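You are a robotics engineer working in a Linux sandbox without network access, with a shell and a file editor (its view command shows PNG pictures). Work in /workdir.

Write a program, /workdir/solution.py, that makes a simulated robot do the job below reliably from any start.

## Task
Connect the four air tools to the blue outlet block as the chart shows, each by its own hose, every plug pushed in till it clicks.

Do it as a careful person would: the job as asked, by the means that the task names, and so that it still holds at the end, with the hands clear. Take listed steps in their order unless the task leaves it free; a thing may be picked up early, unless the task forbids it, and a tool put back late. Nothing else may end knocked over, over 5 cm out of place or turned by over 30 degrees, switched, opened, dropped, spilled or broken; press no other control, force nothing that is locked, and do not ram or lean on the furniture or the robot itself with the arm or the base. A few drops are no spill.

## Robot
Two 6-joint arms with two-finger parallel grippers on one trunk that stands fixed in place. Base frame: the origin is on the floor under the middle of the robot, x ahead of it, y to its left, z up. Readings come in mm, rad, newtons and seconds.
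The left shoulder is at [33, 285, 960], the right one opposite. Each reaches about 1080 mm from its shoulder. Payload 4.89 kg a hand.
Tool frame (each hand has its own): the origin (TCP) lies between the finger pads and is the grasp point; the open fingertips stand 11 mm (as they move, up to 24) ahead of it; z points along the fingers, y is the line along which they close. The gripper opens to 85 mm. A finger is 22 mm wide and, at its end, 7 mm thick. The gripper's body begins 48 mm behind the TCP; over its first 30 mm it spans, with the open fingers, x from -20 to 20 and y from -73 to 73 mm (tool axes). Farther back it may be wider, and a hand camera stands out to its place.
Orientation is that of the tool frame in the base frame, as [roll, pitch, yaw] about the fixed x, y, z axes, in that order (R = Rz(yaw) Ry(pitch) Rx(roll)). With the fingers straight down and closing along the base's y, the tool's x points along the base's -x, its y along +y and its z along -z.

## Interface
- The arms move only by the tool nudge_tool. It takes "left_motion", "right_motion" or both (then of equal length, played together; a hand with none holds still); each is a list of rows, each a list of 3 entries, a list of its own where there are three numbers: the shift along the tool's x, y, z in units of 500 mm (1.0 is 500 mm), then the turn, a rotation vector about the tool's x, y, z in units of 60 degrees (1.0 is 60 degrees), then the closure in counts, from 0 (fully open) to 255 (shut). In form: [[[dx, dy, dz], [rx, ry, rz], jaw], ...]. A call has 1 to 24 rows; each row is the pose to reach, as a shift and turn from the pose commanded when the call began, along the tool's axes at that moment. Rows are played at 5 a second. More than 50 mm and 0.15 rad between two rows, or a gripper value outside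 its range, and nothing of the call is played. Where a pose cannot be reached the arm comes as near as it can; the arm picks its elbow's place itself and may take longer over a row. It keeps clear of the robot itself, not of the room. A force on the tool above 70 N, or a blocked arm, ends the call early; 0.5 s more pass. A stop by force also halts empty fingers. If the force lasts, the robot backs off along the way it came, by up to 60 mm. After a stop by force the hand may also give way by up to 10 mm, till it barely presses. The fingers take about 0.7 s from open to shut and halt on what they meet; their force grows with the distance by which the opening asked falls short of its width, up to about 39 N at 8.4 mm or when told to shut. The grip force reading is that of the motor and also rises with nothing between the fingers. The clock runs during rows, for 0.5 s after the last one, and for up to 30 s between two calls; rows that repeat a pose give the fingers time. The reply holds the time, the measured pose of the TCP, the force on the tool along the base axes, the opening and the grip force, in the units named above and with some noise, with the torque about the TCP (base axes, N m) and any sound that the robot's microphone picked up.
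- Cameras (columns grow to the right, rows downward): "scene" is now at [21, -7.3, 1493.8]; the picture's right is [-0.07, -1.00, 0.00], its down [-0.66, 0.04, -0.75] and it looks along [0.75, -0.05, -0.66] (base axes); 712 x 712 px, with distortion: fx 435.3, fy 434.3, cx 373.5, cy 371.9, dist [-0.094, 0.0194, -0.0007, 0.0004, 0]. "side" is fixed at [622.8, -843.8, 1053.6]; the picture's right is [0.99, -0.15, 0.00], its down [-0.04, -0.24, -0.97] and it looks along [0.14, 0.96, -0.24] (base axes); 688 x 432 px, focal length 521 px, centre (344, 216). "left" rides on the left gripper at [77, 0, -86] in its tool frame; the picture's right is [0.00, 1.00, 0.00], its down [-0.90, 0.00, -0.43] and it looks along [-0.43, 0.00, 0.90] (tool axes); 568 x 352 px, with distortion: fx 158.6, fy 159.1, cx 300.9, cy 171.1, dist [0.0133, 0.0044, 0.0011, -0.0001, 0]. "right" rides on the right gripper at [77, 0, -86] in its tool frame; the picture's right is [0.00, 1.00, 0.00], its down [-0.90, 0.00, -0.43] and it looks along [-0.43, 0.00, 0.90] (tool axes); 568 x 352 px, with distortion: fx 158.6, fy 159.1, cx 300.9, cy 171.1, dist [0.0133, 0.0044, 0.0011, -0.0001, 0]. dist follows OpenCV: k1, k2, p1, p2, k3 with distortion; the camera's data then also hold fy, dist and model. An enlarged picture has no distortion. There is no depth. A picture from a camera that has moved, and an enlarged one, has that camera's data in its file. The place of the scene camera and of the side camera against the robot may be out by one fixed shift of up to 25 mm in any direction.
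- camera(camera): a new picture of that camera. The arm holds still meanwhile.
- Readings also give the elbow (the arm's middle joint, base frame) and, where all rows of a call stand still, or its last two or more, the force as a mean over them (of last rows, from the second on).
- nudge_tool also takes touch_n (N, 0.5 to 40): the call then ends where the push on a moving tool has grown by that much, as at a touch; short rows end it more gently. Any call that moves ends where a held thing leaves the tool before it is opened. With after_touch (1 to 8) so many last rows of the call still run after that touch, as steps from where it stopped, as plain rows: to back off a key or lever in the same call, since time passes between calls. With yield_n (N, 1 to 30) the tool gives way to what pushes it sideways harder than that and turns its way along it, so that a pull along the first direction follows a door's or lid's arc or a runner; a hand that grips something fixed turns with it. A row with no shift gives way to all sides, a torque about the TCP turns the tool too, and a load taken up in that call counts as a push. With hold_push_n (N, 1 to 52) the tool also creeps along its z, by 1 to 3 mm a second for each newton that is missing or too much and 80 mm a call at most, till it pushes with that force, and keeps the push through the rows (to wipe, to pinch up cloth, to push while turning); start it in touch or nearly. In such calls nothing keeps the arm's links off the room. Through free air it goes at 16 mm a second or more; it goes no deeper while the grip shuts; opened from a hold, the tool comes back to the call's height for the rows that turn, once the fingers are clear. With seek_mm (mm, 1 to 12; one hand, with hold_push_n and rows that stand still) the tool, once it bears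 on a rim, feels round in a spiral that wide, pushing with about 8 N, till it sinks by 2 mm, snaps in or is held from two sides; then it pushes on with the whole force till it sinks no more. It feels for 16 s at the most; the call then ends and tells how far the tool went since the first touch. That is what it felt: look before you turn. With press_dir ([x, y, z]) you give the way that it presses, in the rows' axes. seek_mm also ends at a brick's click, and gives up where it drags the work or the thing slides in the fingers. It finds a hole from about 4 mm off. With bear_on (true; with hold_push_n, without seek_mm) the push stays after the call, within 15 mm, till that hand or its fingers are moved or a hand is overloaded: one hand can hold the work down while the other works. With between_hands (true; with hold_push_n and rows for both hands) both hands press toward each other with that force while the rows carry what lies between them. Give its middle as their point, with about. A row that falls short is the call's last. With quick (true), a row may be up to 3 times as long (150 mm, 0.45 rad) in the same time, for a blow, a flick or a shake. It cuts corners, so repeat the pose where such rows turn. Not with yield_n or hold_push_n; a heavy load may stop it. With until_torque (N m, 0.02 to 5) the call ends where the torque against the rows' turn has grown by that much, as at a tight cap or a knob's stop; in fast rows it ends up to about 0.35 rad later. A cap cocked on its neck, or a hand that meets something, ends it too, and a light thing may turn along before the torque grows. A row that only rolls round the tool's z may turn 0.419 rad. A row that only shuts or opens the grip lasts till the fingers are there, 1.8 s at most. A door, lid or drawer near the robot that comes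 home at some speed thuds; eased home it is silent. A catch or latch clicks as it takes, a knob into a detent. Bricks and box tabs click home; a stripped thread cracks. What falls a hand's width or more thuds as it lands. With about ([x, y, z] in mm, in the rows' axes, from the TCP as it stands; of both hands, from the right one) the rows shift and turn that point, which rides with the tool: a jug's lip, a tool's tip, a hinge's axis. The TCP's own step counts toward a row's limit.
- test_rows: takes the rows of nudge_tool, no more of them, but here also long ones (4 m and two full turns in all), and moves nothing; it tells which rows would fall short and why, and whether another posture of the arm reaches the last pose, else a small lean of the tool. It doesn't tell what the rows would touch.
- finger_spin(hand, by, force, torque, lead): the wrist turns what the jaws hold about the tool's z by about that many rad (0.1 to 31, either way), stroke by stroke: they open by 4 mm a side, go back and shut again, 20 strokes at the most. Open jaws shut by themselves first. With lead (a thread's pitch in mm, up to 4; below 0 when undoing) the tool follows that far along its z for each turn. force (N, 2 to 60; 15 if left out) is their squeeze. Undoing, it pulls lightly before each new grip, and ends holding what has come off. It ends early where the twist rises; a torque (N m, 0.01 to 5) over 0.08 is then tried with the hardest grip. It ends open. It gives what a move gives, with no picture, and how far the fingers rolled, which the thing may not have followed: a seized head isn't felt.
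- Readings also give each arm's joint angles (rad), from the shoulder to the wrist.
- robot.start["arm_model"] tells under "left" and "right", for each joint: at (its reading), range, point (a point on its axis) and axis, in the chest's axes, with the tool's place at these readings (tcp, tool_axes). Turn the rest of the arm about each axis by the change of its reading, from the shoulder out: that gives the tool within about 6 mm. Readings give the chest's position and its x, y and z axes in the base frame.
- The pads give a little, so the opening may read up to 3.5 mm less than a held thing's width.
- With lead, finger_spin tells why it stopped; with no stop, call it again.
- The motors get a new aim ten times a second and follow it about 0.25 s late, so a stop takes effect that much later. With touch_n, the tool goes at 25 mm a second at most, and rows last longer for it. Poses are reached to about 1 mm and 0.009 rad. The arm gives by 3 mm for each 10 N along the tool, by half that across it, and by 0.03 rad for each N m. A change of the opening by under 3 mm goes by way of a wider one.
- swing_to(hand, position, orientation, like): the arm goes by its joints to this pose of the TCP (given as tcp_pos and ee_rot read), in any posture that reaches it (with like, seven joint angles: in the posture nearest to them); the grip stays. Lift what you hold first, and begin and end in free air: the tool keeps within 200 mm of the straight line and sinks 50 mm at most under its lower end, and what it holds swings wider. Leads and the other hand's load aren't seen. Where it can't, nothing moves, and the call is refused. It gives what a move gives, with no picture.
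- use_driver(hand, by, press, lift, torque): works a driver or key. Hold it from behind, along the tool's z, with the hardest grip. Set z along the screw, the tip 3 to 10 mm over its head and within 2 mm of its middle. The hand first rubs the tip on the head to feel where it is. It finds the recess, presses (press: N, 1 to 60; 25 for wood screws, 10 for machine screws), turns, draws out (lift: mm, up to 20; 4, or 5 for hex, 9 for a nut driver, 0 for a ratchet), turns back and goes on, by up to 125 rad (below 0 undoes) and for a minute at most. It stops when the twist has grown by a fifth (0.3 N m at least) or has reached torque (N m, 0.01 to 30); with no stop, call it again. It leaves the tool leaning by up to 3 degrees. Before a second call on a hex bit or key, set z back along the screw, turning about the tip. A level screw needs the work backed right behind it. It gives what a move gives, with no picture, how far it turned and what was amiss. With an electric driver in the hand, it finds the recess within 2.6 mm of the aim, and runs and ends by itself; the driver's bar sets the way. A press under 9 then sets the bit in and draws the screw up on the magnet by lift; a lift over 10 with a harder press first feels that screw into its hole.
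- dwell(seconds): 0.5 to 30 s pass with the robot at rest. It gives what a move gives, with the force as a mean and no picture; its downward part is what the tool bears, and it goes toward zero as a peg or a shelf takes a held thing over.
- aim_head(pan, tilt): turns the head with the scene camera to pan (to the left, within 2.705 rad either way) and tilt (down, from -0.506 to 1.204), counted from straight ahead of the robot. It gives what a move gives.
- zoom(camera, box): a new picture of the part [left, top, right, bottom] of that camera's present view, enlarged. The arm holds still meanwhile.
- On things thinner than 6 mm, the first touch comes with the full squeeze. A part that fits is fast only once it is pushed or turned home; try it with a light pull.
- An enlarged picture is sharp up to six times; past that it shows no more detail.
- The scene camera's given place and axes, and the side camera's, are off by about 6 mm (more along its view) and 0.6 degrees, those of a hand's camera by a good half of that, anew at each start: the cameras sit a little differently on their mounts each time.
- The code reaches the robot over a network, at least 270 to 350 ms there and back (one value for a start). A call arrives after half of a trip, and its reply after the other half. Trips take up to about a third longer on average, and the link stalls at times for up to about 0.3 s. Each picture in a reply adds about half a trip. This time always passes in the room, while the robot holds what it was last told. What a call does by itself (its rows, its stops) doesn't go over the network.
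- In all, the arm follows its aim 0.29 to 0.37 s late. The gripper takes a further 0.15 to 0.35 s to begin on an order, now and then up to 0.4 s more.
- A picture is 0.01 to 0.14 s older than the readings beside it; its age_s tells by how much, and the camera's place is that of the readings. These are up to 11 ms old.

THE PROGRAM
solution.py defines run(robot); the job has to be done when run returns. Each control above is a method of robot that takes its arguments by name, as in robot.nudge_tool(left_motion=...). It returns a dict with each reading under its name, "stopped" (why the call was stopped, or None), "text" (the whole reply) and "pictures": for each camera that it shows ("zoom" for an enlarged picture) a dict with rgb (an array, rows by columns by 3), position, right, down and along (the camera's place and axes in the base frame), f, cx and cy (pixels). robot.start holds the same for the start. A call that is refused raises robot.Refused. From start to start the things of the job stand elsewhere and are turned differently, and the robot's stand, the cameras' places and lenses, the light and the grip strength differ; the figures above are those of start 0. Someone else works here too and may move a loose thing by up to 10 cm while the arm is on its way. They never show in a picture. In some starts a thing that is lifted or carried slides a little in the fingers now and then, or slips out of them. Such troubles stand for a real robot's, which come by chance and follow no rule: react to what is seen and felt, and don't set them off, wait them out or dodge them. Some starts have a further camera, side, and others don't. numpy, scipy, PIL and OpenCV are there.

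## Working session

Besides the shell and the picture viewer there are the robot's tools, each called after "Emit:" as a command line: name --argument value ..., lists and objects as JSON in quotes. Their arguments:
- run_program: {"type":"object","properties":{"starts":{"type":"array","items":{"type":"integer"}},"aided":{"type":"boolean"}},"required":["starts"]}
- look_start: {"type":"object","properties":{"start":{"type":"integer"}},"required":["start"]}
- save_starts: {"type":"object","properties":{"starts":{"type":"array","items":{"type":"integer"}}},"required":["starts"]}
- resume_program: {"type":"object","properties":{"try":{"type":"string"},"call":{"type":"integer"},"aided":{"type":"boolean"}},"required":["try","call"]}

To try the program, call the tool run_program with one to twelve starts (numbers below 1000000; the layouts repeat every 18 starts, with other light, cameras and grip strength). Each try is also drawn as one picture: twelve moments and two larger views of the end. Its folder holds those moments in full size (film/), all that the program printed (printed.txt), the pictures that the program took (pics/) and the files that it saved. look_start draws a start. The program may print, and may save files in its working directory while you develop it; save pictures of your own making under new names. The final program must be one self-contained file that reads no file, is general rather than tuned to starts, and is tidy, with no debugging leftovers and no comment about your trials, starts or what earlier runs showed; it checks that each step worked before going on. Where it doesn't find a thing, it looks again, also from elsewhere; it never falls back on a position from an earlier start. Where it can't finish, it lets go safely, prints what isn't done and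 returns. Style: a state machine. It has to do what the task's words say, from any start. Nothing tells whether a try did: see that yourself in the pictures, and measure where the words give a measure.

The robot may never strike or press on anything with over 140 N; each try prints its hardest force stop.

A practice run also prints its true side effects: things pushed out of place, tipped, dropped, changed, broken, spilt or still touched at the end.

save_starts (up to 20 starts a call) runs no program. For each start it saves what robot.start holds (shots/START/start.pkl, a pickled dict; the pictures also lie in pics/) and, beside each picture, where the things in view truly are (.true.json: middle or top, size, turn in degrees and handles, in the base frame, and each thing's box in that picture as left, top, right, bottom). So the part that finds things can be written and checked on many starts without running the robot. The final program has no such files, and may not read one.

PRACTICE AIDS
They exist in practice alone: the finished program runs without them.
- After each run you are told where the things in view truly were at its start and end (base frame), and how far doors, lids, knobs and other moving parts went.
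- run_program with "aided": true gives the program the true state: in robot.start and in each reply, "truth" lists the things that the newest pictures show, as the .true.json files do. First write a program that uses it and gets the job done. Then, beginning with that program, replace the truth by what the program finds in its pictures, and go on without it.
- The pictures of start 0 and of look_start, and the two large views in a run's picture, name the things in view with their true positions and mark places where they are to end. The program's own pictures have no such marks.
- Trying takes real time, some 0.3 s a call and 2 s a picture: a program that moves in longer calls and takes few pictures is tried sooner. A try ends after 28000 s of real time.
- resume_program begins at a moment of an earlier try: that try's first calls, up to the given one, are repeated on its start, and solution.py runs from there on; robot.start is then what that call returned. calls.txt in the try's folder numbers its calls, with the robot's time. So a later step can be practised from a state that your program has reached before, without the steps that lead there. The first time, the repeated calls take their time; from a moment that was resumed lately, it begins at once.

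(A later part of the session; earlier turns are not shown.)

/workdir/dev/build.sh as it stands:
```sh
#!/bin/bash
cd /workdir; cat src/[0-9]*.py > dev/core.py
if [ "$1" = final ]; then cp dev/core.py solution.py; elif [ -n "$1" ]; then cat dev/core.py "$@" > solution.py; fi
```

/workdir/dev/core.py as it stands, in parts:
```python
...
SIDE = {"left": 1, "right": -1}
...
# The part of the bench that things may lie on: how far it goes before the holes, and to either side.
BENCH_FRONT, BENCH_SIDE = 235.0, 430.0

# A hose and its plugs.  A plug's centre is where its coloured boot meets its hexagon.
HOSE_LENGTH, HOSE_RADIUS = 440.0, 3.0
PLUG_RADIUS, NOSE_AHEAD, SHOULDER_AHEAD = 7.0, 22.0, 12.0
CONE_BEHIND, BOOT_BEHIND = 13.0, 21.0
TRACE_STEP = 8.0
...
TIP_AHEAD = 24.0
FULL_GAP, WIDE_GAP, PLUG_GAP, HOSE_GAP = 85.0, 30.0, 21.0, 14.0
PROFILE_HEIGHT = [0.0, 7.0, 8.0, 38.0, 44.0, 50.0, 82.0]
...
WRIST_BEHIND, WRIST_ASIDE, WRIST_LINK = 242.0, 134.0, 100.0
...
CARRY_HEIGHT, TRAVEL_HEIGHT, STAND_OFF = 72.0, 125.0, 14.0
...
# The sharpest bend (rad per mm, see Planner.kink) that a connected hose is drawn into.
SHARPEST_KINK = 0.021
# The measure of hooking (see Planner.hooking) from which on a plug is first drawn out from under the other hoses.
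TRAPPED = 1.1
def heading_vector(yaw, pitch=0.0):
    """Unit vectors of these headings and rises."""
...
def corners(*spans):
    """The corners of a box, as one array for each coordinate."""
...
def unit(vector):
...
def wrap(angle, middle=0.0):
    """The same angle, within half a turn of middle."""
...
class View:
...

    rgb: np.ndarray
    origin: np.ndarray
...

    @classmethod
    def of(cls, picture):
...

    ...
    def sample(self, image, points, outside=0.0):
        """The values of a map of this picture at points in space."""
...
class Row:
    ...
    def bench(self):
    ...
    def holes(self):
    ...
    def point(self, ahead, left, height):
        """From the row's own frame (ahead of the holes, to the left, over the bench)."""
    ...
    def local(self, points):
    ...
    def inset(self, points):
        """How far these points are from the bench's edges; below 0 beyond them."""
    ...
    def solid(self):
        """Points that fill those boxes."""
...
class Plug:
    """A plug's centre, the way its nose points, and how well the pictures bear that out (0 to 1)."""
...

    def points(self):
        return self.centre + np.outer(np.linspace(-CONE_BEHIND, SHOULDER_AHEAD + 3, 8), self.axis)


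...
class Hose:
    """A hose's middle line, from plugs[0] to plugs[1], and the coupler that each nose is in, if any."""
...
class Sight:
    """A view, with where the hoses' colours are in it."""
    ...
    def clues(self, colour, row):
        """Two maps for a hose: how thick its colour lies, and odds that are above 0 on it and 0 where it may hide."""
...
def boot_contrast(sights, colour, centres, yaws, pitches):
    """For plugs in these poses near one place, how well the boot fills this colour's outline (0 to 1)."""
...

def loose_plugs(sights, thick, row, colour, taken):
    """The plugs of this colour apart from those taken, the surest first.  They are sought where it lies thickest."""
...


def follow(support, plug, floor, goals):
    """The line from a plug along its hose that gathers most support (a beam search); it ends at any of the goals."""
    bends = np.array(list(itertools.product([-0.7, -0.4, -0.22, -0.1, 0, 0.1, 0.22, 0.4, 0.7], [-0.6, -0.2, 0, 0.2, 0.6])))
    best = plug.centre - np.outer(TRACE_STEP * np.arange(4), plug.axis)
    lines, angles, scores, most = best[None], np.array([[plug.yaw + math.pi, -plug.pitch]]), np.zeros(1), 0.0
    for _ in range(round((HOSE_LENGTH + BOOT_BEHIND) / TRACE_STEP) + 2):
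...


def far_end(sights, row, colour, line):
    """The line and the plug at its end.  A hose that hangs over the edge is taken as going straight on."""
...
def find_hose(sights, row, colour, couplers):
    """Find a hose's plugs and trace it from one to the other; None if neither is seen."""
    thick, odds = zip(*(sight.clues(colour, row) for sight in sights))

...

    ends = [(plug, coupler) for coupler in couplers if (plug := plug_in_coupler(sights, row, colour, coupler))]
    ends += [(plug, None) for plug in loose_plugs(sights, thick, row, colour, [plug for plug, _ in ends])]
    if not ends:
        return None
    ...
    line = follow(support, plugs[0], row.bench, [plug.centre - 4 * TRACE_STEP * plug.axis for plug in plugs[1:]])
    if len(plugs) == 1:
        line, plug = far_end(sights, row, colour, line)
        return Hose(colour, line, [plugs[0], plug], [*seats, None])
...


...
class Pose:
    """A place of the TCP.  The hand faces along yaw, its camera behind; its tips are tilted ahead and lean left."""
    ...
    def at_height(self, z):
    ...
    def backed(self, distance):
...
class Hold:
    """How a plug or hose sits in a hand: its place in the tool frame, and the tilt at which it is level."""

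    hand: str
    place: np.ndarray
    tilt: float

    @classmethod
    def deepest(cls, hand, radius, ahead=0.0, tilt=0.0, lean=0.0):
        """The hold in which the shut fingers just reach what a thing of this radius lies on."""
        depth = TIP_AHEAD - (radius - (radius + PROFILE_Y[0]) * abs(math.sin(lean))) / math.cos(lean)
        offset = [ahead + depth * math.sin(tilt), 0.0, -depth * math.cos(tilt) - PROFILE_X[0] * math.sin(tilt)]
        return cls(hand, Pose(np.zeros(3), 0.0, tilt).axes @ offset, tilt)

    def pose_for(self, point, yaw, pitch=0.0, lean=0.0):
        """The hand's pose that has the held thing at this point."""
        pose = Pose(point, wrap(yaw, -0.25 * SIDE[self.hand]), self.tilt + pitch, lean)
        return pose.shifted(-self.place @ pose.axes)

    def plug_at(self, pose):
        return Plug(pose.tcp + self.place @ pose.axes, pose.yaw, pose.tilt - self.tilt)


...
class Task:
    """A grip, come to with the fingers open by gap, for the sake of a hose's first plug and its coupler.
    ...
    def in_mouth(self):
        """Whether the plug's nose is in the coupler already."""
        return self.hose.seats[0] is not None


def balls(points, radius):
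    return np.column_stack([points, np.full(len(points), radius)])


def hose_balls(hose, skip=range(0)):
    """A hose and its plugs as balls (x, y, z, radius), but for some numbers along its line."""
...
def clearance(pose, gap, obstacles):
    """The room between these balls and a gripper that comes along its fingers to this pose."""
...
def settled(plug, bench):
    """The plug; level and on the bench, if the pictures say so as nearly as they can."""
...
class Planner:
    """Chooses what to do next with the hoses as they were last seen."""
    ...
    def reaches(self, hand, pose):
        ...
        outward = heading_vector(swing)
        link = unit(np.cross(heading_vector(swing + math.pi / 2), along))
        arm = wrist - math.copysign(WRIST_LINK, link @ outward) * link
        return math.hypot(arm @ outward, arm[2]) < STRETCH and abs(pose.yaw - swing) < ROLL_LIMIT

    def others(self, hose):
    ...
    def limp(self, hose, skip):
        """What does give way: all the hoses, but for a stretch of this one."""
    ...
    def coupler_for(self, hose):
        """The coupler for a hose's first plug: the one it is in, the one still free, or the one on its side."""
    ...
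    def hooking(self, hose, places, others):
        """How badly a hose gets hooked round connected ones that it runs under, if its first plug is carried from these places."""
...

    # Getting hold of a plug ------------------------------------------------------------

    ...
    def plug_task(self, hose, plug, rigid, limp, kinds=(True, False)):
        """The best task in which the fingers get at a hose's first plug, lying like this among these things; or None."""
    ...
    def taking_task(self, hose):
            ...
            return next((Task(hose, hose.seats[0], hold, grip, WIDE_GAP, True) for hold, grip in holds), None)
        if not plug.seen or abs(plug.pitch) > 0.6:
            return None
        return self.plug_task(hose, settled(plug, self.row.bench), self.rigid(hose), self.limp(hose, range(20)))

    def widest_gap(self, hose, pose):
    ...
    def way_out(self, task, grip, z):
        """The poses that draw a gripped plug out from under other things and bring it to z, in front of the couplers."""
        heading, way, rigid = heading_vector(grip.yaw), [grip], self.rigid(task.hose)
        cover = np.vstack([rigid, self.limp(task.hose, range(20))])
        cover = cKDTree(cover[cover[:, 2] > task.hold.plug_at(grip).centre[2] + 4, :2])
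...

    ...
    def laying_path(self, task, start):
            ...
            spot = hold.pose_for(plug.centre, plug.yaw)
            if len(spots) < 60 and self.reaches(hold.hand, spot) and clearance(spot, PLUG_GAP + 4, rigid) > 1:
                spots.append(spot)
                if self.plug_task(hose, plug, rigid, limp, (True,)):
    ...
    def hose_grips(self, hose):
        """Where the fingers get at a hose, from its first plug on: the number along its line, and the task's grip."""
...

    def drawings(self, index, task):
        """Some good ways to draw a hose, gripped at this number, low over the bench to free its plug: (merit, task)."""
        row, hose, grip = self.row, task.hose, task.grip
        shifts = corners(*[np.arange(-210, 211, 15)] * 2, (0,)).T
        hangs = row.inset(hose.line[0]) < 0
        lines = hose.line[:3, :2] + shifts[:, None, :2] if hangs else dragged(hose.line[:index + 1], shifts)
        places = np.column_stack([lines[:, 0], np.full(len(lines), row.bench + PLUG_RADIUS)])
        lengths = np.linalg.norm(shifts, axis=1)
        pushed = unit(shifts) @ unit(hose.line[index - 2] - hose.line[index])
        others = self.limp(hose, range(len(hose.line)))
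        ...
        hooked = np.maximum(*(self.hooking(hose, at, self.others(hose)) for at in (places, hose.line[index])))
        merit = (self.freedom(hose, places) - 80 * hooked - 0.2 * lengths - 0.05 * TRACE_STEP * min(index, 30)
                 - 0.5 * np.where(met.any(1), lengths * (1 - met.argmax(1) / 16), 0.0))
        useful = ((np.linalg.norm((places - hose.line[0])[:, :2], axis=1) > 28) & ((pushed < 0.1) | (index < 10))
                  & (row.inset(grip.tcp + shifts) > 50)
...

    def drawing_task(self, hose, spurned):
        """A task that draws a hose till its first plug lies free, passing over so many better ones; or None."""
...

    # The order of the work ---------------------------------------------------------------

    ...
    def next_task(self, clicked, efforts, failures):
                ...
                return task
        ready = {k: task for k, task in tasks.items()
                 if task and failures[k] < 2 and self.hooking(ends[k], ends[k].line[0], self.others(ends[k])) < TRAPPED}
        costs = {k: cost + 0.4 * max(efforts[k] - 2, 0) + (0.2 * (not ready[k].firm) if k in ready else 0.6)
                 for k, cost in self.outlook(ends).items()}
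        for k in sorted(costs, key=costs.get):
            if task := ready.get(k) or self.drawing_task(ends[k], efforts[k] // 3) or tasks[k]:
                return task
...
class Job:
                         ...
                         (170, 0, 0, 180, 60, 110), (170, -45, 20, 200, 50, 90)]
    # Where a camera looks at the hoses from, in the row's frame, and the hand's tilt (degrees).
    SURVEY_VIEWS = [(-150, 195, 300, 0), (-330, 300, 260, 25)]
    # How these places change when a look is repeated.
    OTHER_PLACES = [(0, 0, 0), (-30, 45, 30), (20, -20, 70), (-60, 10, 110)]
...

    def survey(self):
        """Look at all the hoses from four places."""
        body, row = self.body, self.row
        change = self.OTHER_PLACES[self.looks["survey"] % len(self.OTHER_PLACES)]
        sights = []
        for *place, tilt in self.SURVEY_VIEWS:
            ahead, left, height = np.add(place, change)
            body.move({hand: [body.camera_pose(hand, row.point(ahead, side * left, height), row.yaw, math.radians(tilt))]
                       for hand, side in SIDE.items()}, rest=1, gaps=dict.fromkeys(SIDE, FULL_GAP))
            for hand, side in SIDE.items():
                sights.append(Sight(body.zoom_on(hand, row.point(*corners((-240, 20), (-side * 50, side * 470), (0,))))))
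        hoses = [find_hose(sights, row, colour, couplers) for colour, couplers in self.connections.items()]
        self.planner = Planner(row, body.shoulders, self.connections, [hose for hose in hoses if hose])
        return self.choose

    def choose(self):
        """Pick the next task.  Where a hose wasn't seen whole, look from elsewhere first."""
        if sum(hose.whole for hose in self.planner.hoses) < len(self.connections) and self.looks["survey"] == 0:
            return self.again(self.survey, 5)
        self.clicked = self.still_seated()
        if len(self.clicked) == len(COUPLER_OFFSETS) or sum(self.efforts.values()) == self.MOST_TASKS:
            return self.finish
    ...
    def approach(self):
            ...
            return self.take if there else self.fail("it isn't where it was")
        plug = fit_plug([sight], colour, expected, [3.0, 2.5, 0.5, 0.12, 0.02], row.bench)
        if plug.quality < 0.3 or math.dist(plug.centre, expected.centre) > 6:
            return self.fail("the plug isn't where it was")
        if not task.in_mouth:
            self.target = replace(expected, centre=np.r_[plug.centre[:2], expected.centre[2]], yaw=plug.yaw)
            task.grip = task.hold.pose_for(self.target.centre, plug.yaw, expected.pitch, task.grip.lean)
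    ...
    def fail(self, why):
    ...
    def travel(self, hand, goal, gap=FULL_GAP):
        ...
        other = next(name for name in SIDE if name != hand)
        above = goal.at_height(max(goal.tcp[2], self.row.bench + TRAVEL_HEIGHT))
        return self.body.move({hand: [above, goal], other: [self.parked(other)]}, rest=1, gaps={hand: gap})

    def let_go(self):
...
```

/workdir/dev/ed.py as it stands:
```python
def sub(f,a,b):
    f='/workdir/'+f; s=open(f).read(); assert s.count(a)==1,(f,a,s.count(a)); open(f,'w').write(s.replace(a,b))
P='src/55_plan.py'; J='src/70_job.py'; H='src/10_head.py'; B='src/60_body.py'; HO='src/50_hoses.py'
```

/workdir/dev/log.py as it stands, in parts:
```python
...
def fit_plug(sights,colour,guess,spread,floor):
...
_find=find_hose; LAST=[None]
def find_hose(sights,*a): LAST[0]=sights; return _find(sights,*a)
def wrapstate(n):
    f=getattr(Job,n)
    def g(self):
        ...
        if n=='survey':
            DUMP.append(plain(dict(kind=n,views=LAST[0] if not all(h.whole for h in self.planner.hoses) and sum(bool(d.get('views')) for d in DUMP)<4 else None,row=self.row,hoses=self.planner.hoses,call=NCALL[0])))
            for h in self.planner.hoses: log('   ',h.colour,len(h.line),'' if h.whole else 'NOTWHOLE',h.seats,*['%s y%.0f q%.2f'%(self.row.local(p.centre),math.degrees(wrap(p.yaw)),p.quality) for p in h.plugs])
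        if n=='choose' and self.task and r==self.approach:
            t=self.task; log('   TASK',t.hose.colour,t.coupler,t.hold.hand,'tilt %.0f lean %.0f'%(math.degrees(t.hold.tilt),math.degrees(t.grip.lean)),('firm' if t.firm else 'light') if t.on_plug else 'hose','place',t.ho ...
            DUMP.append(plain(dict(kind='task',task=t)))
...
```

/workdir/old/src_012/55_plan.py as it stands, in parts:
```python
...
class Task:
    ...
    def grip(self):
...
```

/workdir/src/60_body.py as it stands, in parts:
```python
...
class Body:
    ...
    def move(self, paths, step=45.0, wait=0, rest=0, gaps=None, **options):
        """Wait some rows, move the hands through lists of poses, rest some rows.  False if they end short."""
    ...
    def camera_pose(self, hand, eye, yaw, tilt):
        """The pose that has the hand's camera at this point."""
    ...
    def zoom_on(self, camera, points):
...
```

View /workdir/dev/a.png

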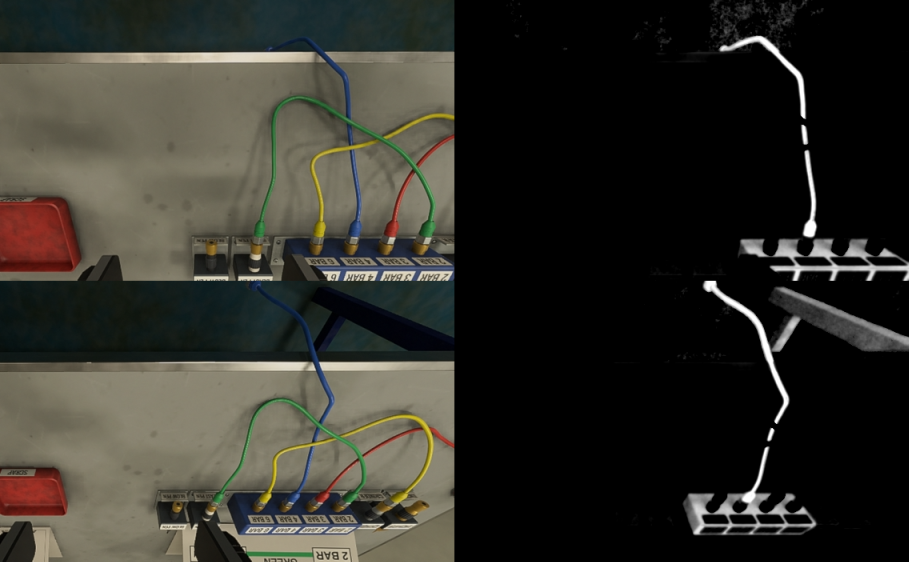

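```bash
cd /workdir/dev; export OMP_NUM_THREADS=1; cat > /tmp/e.py <<'EOF'
from ed import *
def between(f,a,b,new):
    s=open('/workdir/'+f).read(); i=s.index(a); j=s.index(b,i); open('/workdir/'+f,'w').write(s[:i]+new+s[j:])
sub(H,"SHARPEST_KINK = 0.021","SHARPEST_KINK = 0.026")
sub(H,'''BENCH_FRONT, BENCH_SIDE = 235.0, 430.0
''','''BENCH_FRONT, BENCH_SIDE = 235.0, 430.0
# Where loose plugs are sought: how far ahead of the holes, how high over the bench, and at which pitches.
ON_BENCH = np.arange(-BENCH_FRONT - 10, 110, 3.0), [7, 14, 23, 34], [0.0]
OVER_EDGE = np.arange(-BENCH_FRONT - 110, -BENCH_FRONT, 4.0), np.arange(-280, 15, 5.0), [-0.5, -0.9, -1.3]
''')
between(HO,'def loose_plugs','def follow','''def loose_plugs(sights, thick, row, colour, taken, zone):
    """The plugs of this colour in a zone apart from those taken, the surest first.  They are sought where it lies thickest."""
    ahead, heights, pitches = zone
    spots = row.point(*np.meshgrid(ahead, np.arange(-520, 520, 3.0), heights)).reshape(-1, 3)
    values = np.array([sight.view.sample(image, spots, np.nan) for sight, image in zip(sights, thick)])
    promise = np.nansum(values, axis=0) / np.maximum(np.isfinite(values).sum(0), 2)
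    angles, floor, plugs = corners(np.arange(0, 2 * math.pi, 0.2), pitches), row.bench + heights[0] - PLUG_RADIUS, []
    for plug in taken:
        promise[np.linalg.norm(spots - plug.centre + 10 * plug.axis, axis=1) < 40] = 0.0
    while len(plugs) < 6 and promise.max() > 0.35 and len(taken) + sum(plug.quality > 0.55 for plug in plugs) < 2:
        spot = spots[promise.argmax()]
        centres = spot + 8 * heading_vector(*angles)
        best = boot_contrast(sights, colour, centres, *angles).argmax()
        plugs.append(fit_plug(sights, colour, Plug(centres[best], *angles[:, best]), [4.0, 3.0, 4.0, 0.25, 0.12], floor))
        promise[np.linalg.norm((spots - spot) * [1, 1, 0.5], axis=1) < 22] = 0.0
    distinct = []
    for plug in sorted(plugs, key=lambda plug: -plug.quality):
        if (plug.seen and row.local(plug.centre)[0] > ahead[0] - 2
                and all(math.dist(plug.centre, other.centre) > 13 for other in taken + distinct)):
            distinct.append(plug)
    return distinct


''')
between(HO,'def find_hose','    thick, odds','''def joined(line, onward):
    """A line, cut where it comes nearest to another's first point, and led straight on into that other."""
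    line = line[:np.linalg.norm(line - onward[0], axis=1).argmin() + 1]
    bridge = np.linspace(line[-1], onward[0], round(math.dist(line[-1], onward[0]) / TRACE_STEP) + 1)
    return np.vstack([line[:-1], bridge[:-1], onward])


def find_hose(sights, front_sights, row, colour, couplers):
    """Find a hose's plugs and trace it from one to the other; None if neither is seen on the bench."""
''')
between(HO,'    ends += [(plug, None)','    if not ends','''    ends += [(plug, None) for plug in loose_plugs(sights, thick, row, colour, [plug for plug, _ in ends], ON_BENCH)]
''')
s=open('/workdir/'+HO).read(); i=s.index('    if len(plugs) == 1:\n        line, plug')
open('/workdir/'+HO,'w').write(s[:i]+'''    if len(plugs) == 2:
        back = follow(support, plugs[1], row.bench, line[len(line) // 3:])
        return Hose(colour, joined(line, back[::-1]), plugs, seats)
    line, plug = far_end(sights, row, colour, line)
    if front_sights and not plug.seen:
        thick = [sight.clues(colour, row)[0] for sight in front_sights]
        for plug in loose_plugs(front_sights, thick, row, colour, plugs, OVER_EDGE)[:1]:
            line = joined(line[:8 + np.count_nonzero(row.inset(line[8:]) > 0)], plug.trail()[::-1])
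    return Hose(colour, line, [plugs[0], plug], [*seats, None])


''')
sub(HO,'''    def points(self):
''','''    def trail(self):
        """The first points of its hose's line."""
        return self.centre - np.outer(TRACE_STEP * np.arange(4), self.axis)

    def points(self):
''')
sub(HO,"    best = plug.centre - np.outer(TRACE_STEP * np.arange(4), plug.axis)\n","    best = plug.trail()\n")
sub(HO,'''    line = line[:np.linalg.norm(line - onward[0], axis=1).argmin() + 1]
''','''    line = line[:max(np.linalg.norm(line - onward[0], axis=1).argmin() + 1, 4)]
''')
# holds
between(P,'    """How a plug or hose sits in a hand','    @classmethod','''    """How a plug or hose sits in a hand: its place in the tool frame, and the tilt at which it is level.

    Its nose points the way that the hand faces if sense is 1, and the other way if it is -1.
    """

    hand: str
    place: np.ndarray
    tilt: float
    sense: int = 1

''')
sub(P,'''        pose = Pose(point, wrap(yaw, -0.25 * SIDE[self.hand]), self.tilt + pitch, lean)
''','''        yaw = wrap(yaw + math.acos(self.sense), -0.25 * SIDE[self.hand])
        pose = Pose(point, yaw, self.tilt + self.sense * pitch, lean)
''')
sub(P,"pose.yaw, pose.tilt - self.tilt)","pose.yaw + math.acos(self.sense), self.sense * (pose.tilt - self.tilt))")
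sub(P,'''        return self.hose.seats[0] is not None

''','''        return self.hose.seats[0] is not None

    @property
    def hanging(self):
        """Whether the plug is caught where it hangs."""
        return self.hold.sense < 0

''')
sub(P,'''        link = unit(np.cross(heading_vector(swing + math.pi / 2), along))
        arm = wrist - math.copysign(WRIST_LINK, link @ outward) * link
''','''        arm = wrist - WRIST_LINK * unit(np.cross(along, heading_vector(swing + math.pi / 2)))
''')
sub(P,'''        if not plug.seen or abs(plug.pitch) > 0.6:
            return None
        return self.plug_task(hose, settled(plug, self.row.bench), self.rigid(hose), self.limp(hose, range(20)))
''','''        if plug.seen and self.row.local(plug.centre)[0] < -BENCH_FRONT - 12:
            return self.catching_task(hose)
        if not plug.seen or abs(plug.pitch) > 0.6:
            return None
        return self.plug_task(hose, settled(plug, self.row.bench), self.rigid(hose), self.limp(hose, range(20)))

    def catching_task(self, hose):
        """The task that takes a hose's first plug where it hangs before the bench, from the robot's side."""
        plug = hose.plugs[0]
        hand = "left" if plug.centre[1] + 5 * (self.row.holes[self.coupler_for(hose), 1] - hose.line[-1, 1]) > 0 else "right"
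        hold = Hold(hand, np.array([4.0, 0.0, 10.0]), 0.0, sense=-1)
        back = self.row.yaw + math.pi
        yaw = back + math.cos(plug.pitch) * np.clip(wrap(plug.yaw - back), -0.9, 0.9)
        return Task(hose, self.coupler_for(hose), hold, hold.pose_for(plug.centre, yaw, max(plug.pitch, -1.2)), CATCH_GAP)

    def shoving_task(self, hose):
        """The task that takes a hose's first plug though other hoses have to give way to the fingers; or None."""
        plug = hose.plugs[0]
        if plug.quality < 0.25 or abs(plug.pitch) > 0.6 or self.row.inset(plug.centre) < 0:
            return None
        return self.plug_task(hose, settled(plug, self.row.bench), self.rigid(hose), self.solid[:0], (False,))
''')
sub(H,"FULL_GAP, WIDE_GAP, PLUG_GAP, HOSE_GAP = 85.0, 30.0, 21.0, 14.0","FULL_GAP, CATCH_GAP, WIDE_GAP, PLUG_GAP, HOSE_GAP = 85.0, 45.0, 30.0, 21.0, 14.0")
sub(P,'''        heading, way, rigid = heading_vector(grip.yaw), [grip], self.rigid(task.hose)
''','''        if task.hanging:
            return [grip.backed(20), replace(grip.backed(50).at_height(z), tilt=0.0)]
        heading, way, rigid = heading_vector(grip.yaw), [grip], self.rigid(task.hose)
''')
sub(P,'''            if len(spots) < 60 and self.reaches(hold.hand, spot) and clearance(spot, PLUG_GAP + 4, rigid) > 1:
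''','''            if (len(spots) < 60 and abs(spot.yaw - start.yaw) < math.pi and self.reaches(hold.hand, spot)
                    and clearance(spot, PLUG_GAP + 4, rigid) > 1):
''')
sub(P,"def drawings(self, index, task):","def drawings(self, index, task, eagerness):")
sub(P,'''to free its plug: (merit, task)."""''','''to free its plug: (merit, task).

        Each mm that the plug moves adds eagerness to the merit.
        """''')
sub(P,'''        lengths = np.linalg.norm(shifts, axis=1)
''','''        lengths, moved = np.linalg.norm(shifts, axis=1), np.linalg.norm((places - hose.line[0])[:, :2], axis=1)
''')
sub(P,"- 80 * hooked - 0.2 * lengths -","+ eagerness * moved - 80 * hooked - 0.2 * lengths -")
sub(P,"useful = ((np.linalg.norm((places - hose.line[0])[:, :2], axis=1) > 28) &","useful = ((moved > 28) &")
between(P,'    def drawing_task','    # The order of the work','''    def drawing_task(self, hose, effort):
        """A task that draws a hose till its first plug lies free, or None.  The grip and stroke vary with the effort so far."""
        choices = [max(self.drawings(index, task, 0.3 * (effort // 2 % 4)), key=lambda choice: choice[0], default=None)
                   for index, task in self.hose_grips(hose)]
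        choices = sorted(filter(None, choices), key=lambda choice: -choice[0])[:3]
        return choices[effort // 5 % len(choices)][1] if choices else None

    def freeing_task(self, hose, effort):
        """By turns, a task that takes a hose's covered first plug all the same, and one that draws it free; or None."""
        shoving = None if self.trapped(hose) else self.shoving_task(hose)
        return shoving if shoving and effort % 2 == 0 else self.drawing_task(hose, effort) or shoving

''')
sub(P,'''    # Getting hold of a plug''','''    def trapped(self, hose):
        return self.hooking(hose, hose.line[0], self.others(hose)) >= TRAPPED

    # Getting hold of a plug''')
sub(P,'''        ready = {k: task for k, task in tasks.items()
                 if task and failures[k] < 2 and self.hooking(ends[k], ends[k].line[0], self.others(ends[k])) < TRAPPED}
''','''        ready = {k: task for k, task in tasks.items() if task and failures[k] < 2 and not self.trapped(ends[k])}
''')
sub(P,"self.drawing_task(ends[k], efforts[k] // 3)","self.freeing_task(ends[k], efforts[k])")
# job
sub(J,'''    # Where a camera looks at the hoses from, in the row's frame, and the hand's tilt (degrees).
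    SURVEY_VIEWS = [(-150, 195, 300, 0), (-330, 300, 260, 25)]
''','''    # Where a camera looks at the bench from, and at what hangs before it: a place in the row's frame, and the hand's tilt.
    SURVEY_VIEWS = [(-150, 195, 300, 0), (-330, 300, 260, 25)]
    FRONT_VIEWS = [(-420, 300, 130, 25), (-420, 100, 130, 25)]
''')
between(J,'    def survey','    def choose','''    def survey(self):
        """Look at all the hoses from four places; when looking again, from other places and before the bench too."""
        row = self.row
        sights = self.sights(self.SURVEY_VIEWS, (-240, 20), (0,))
        front = self.sights(self.FRONT_VIEWS, (-310, -200), (-250, 20)) if self.looks["survey"] else []
        hoses = [find_hose(sights, front, row, colour, couplers) for colour, couplers in self.connections.items()]
        self.planner = Planner(row, self.body.shoulders, self.connections, [hose for hose in hoses if hose])
        return self.choose

    def sights(self, views, ahead_span, height_span):
        """What each hand's camera sees of its side of the bench, within these spans, from these places."""
        body, row, sights = self.body, self.row, []
        for *place, tilt in views:
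            ahead, left, height = np.add(place, self.OTHER_PLACES[self.looks["survey"] % len(self.OTHER_PLACES)])
            body.move({hand: [body.camera_pose(hand, row.point(ahead, side * max(left, 135), height), row.yaw, math.radians(tilt))]
                       for hand, side in SIDE.items()}, rest=1, gaps=dict.fromkeys(SIDE, FULL_GAP))
            for hand, side in SIDE.items():
                sights.append(Sight(body.zoom_on(hand, row.point(*corners(ahead_span, (-side * 50, side * 470), height_span)))))
        return sights

''')
sub(J,'''        plug = fit_plug([sight], colour, expected, [3.0, 2.5, 0.5, 0.12, 0.02], row.bench)
        if plug.quality < 0.3 or math.dist(plug.centre, expected.centre) > 6:
            return self.fail("the plug isn't where it was")
        if not task.in_mouth:
''','''        known = task.hose.plugs[0]
        plug = fit_plug([sight], colour, known if task.hanging else expected, [3.0, 2.5, 0.5, 0.12, 0.02], min(row.bench, known.centre[2] - 20) if task.hanging else row.bench)
        if plug.quality < min(0.3, 0.6 * known.quality) or math.dist(plug.centre, expected.centre) > (12 if task.hanging else 6):
            return self.fail("the plug isn't where it was")
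        if not task.in_mouth and not task.hanging:
''')
sub(J,'''        above = goal.at_height(max(goal.tcp[2], self.row.bench + TRAVEL_HEIGHT))
''','''        above = goal.at_height(max(goal.tcp[2], self.row.bench + TRAVEL_HEIGHT))
        above = replace(above, tilt=min(goal.tilt, 0.5))
''')
s=open('log.py').read()
s=s.replace("def find_hose(sights,*a): LAST[0]=sights; return _find(sights,*a)","def find_hose(sights,front,*a): LAST[0]=sights+front; return _find(sights,front,*a)")
s=s.replace("if not all(h.whole for h in self.planner.hoses) and sum(bool(d.get('views')) for d in DUMP)<4","if len(LAST[0])>4 and sum(bool(d.get('views')) for d in DUMP)<4")
s=s.replace("y%.0f q%.2f'%(self.row.local(p.centre),math.degrees(wrap(p.yaw)),p.quality)","y%.0f p%.0f q%.2f'%(self.row.local(p.centre),math.degrees(wrap(p.yaw)),math.degrees(p.pitch),p.quality)")
s=s.replace("'INMOUTH' if t.in_mouth else ''","'INMOUTH' if t.in_mouth else 'HANG' if t.hanging else 'SHOVE' if getattr(t,'shove',0) else ''")
s=s.replace("def wrapstate","_sh=Planner.shoving_task\ndef shoving_task(self,h):\n    t=_sh(self,h)\n    if t: t.shove=1\n    return t\nPlanner.shoving_task=shoving_task\ndef wrapstate")
open('log.py','w').write(s)
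EOF
PYTHONPATH=. python /tmp/e.py && ./build.sh && python t12.py states2.pkl '18.97:1[0-8]' '18.9[0-6]:[0-1]' | cut -c1-170; cat kin.py | head -40
```

```text
18.90:0 r0:1.9 y1:1.2 g2:1.5 r3:1.5X b4:0.7 y5:0.7/15 g6:2.0/15 b7:1.9 => ('b', 4, 'r', 0, 'plug', [-187.0, 138.0], None) 0.3s
18.90:1 r0:3.2 y1:2.8 g2:2.9 r3:2.9X y5:2.1/15 g6:3.3/15 b7:2.0 => ('b', 7, 'r', 0, 'plug', [-154.0, -371.0], None) 0.2s
18.91:0 r0:1.7 y1:1.3 g2:1.1 r3:1.2/15 b4:1.0 y5:1.3 g6:1.9L b7:1.1 => ('b', 4, 'l', 0, 'plug', [-187.0, 152.0], None) 0.3s
18.91:1 r0:2.3 y1:2.2 g2:2.0 r3:1.7/15 y5:1.9 g6:2.5/-15 b7:1.0 => ('b', 7, 'r', 0, 'plug', [-162.0, -361.0], None) 0.1s
18.92:0 r0:3.3 y1:2.9 g2:1.8 r3:1.0 b4:1.4 y5:1.8/15 g6:3.0 b7:3.0/-15 => ('r', 3, 'r', 6, 'plug', [-72.0, -171.0], None) 0.4s
18.92:1 r0:3.3 y1:3.0 g2:2.5 b4:2.3 y5:1.8/15 g6:2.2 b7:4.2/-15 => ('y', 5, 'r', 0, 'plug', [-42.0, -148.0], None) 0.2s
18.93:0 r0:2.3 y1:4.1 g2:4.2/-15 r3:3.4L/22 b4:1.9 y5:3.9 g6:4.3 b7:2.9 => ('b', 4, 'r', 0, 'plug', [-187.0, 152.0], None) 0.3s
18.93:1 r0:3.4 y1:5.3 g2:5.7/-15 r3:4.9L/22 y5:4.8 g6:5.8 b7:2.9 => ('b', 7, 'r', 0, 'plug', [-172.0, -356.0], None) 0.2s
18.94:0 r0:2.2 y1:3.1L g2:1.7 r3:1.7X b4:3.5 y5:1.9 g6:3.3 b7:4.2 => ('g', 2, 'l', 0, 'plug', [-176.0, 205.0], None) 0.3s
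18.94:1 r0:2.5 y1:3.5/-15 r3:1.9X b4:2.7 y5:2.2 g6:3.5 b7:3.4 => ('y', 5, 'r', 0, 'plug', [-130.0, -270.0], None) 0.1s
18.95:0 r0:3.1/-15 y1:2.2 g2:2.1L r3:2.3 b4:2.0 y5:1.8L/30 g6:2.0 b7:2.4/15 => ('g', 6, 'r', 0, 'plug', [-170.0, -305.0], None) 0.3s
18.95:1 r0:4.4/-15 y1:3.6 g2:3.1/-15 r3:3.9 b4:2.3 y5:2.7X b7:3.4 => ('b', 4, 'l', 0, 'plug', [-178.0, 227.0], None) 0.2s
18.96:0 r0:1.9 y1:1.5/-15 g2:0.8 r3:1.1 b4:0.9 y5:1.1 g6:2.1/-15 b7:1.4 => ('g', 2, 'l', 0, 'plug', [-128.0, 305.0], None) 0.3s
18.96:1 r0:1.8 y1:1.8/-15 r3:1.2 b4:1.2 y5:1.5 g6:2.2 b7:1.8 => ('r', 3, 'r', 0, 'plug', [-81.0, -145.0], None) 0.1s
18.97:10 y5:1.7/15 => ('y', 5, 'l', 0, 'hose', [-124.0, 92.0], [-124.0, 212.0]) 0.2s
18.97:11 y5:1.9X => ('y', 5, 'r', 0, 'plug', [-120.0, -156.0], None) 0.0s
18.97:12 y5:1.9X => ('y', 5, 'r', 0, 'plug', [-121.0, -156.0], None) 0.0s
18.97:13 y5:2.0X => ('y', 5, 'r', 0, 'plug', [-129.0, -148.0], None) 0.0s
18.97:14 y5:1.9X => ('y', 5, 'r', 0, 'plug', [-130.0, -148.0], None) 0.0s
18.97:15 y5:2.0X => ('y', 5, 'r', 0, 'plug', [-136.0, -125.0], None) 0.0s
18.97:16 y5:2.0X => ('y', 5, 'r', 0, 'plug', [-142.0, -124.0], None) 0.0s
18.97:17 y5:1.6X => ('y', 5, 'r', 0, 'plug', [-140.0, -101.0], None) 0.0s
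18.97:18 y5:1.7X => ('y', 5, 'r', 0, 'plug', [-151.0, -109.0], None) 0.0s
import numpy as np, pickle
from scipy.spatial.transform import Rotation as Rot
def tool_R(psi,t):
    n=np.array([np.cos(psi),np.sin(psi),0]); z=n*np.sin(t)-np.array([0,0,1.])*np.cos(t); y=np.array([-np.sin(psi),np.cos(psi),0])
    return np.column_stack([np.cross(y,z),y,z])
class Arm:
    def __init__(s,m,chest):
        s.at=np.array(m['at']); s.rng=np.array(m['range']); s.pt=np.array(m['point'])+chest; s.ax=np.array(m['axis']); s.tcp=np.array(m['tcp'])+chest; s.R=np.array(m['tool_axes']).T
    def fk(s,q):
        R=np.eye(3); t=np.zeros(3); P=[];A=[]
        for i in range(7):
            P.append(R@s.pt[i]+t); A.append(R@s.ax[i])
            Ri=Rot.from_rotvec(s.ax[i]*(q[i]-s.at[i])).as_matrix()
            t=R@(s.pt[i]-Ri@s.pt[i])+t; R=R@Ri
        return R@s.tcp+t,R@s.R,np.array(P),np.array(A)
    def ik(s,p,R,q0):
        q=q0.copy()
        for it in range(200):
            pp,RR,P,A=s.fk(q)
            e=np.r_[p-pp,300*Rot.from_matrix(R@RR.T).as_rotvec()]
            if np.linalg.norm(e)<.05: break
            J=np.vstack([np.cross(A,pp-P).T,300*A.T])
            dq=J.T@np.linalg.solve(J@J.T+100*np.eye(6),e)
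            dq*=min(1,.2/np.abs(dq).max())
            q=np.clip(q+dq,s.rng[:,0],s.rng[:,1])
        return q,np.linalg.norm(e)
if __name__=='__main__':
    d=pickle.load(open('shots/0/start.pkl','rb'))
    L=Arm(d['arm_model']['left'],np.array(d['chest position']))
    np.set_printoptions(precision=2,suppress=True,linewidth=200)
    for name,psi,z in (('insert',0,795),('pick out',np.pi/2,765),('pick in',-np.pi/2,765)):
      for t in (0,10,20,30,40):
        row=[]
        for y in (450,400,300,200,100,0,-100,-200):
            xm=0;q=L.at.copy()
            for x in range(700,1100,10):
                q2,e=L.ik(np.array([x,y,z]),tool_R(psi,np.radians(t)),q)
                if e>.5 or q2[3]<0.2: break
                q=q2;xm=x
            row.append(xm)
```

```bash
cd /workdir; ls; ls dev src; wc -l src/*.py; cat dev/build.sh
```

```text
dev
old
pics
runs
shots
solution.py
src
start0
dev:
a.png
b.png
ba.py
build.sh
conn.pkl
core.py
draw.py
drop.py
e1.py
e2.py
e3.py
e4.py
e5.py
ed.py
ev2.py
events.py
kin.py
ld.py
lib.py
lineups.pkl
log.py
m.py
m0.png
m1.png
m2.png
mont.py
pushes.py
st.py
states.pkl
states2.pkl
sv.py
sv2.py
t1.py
t10.py
t11.py
t12.py
t2.py
t20.py
t21.py
t22.py
t23.py
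t24.py
t25.py
t26.py
t27.py
t3.py
t4.py
t5.py
t6.py
t7.py
t8.py
t9.py
tchart.py
tl.py
tools.py
top.py
tx.py
wire.py
x1.py
x2.py
x3.py
x4.py
x5.py

src:
10_head.py
20_view.py
30_row.py
40_chart.py
50_hoses.py
55_plan.py
60_body.py
70_job.py
   95 src/10_head.py
  135 src/20_view.py
  125 src/30_row.py
  120 src/40_chart.py
  223 src/50_hoses.py
  475 src/55_plan.py
  141 src/60_body.py
  385 src/70_job.py
 1699 total
#!/bin/bash
cd /workdir; cat src/[0-9]*.py > dev/core.py
if [ "$1" = final ]; then cp dev/core.py solution.py; elif [ -n "$1" ]; then cat dev/core.py "$@" > solution.py; fi
```

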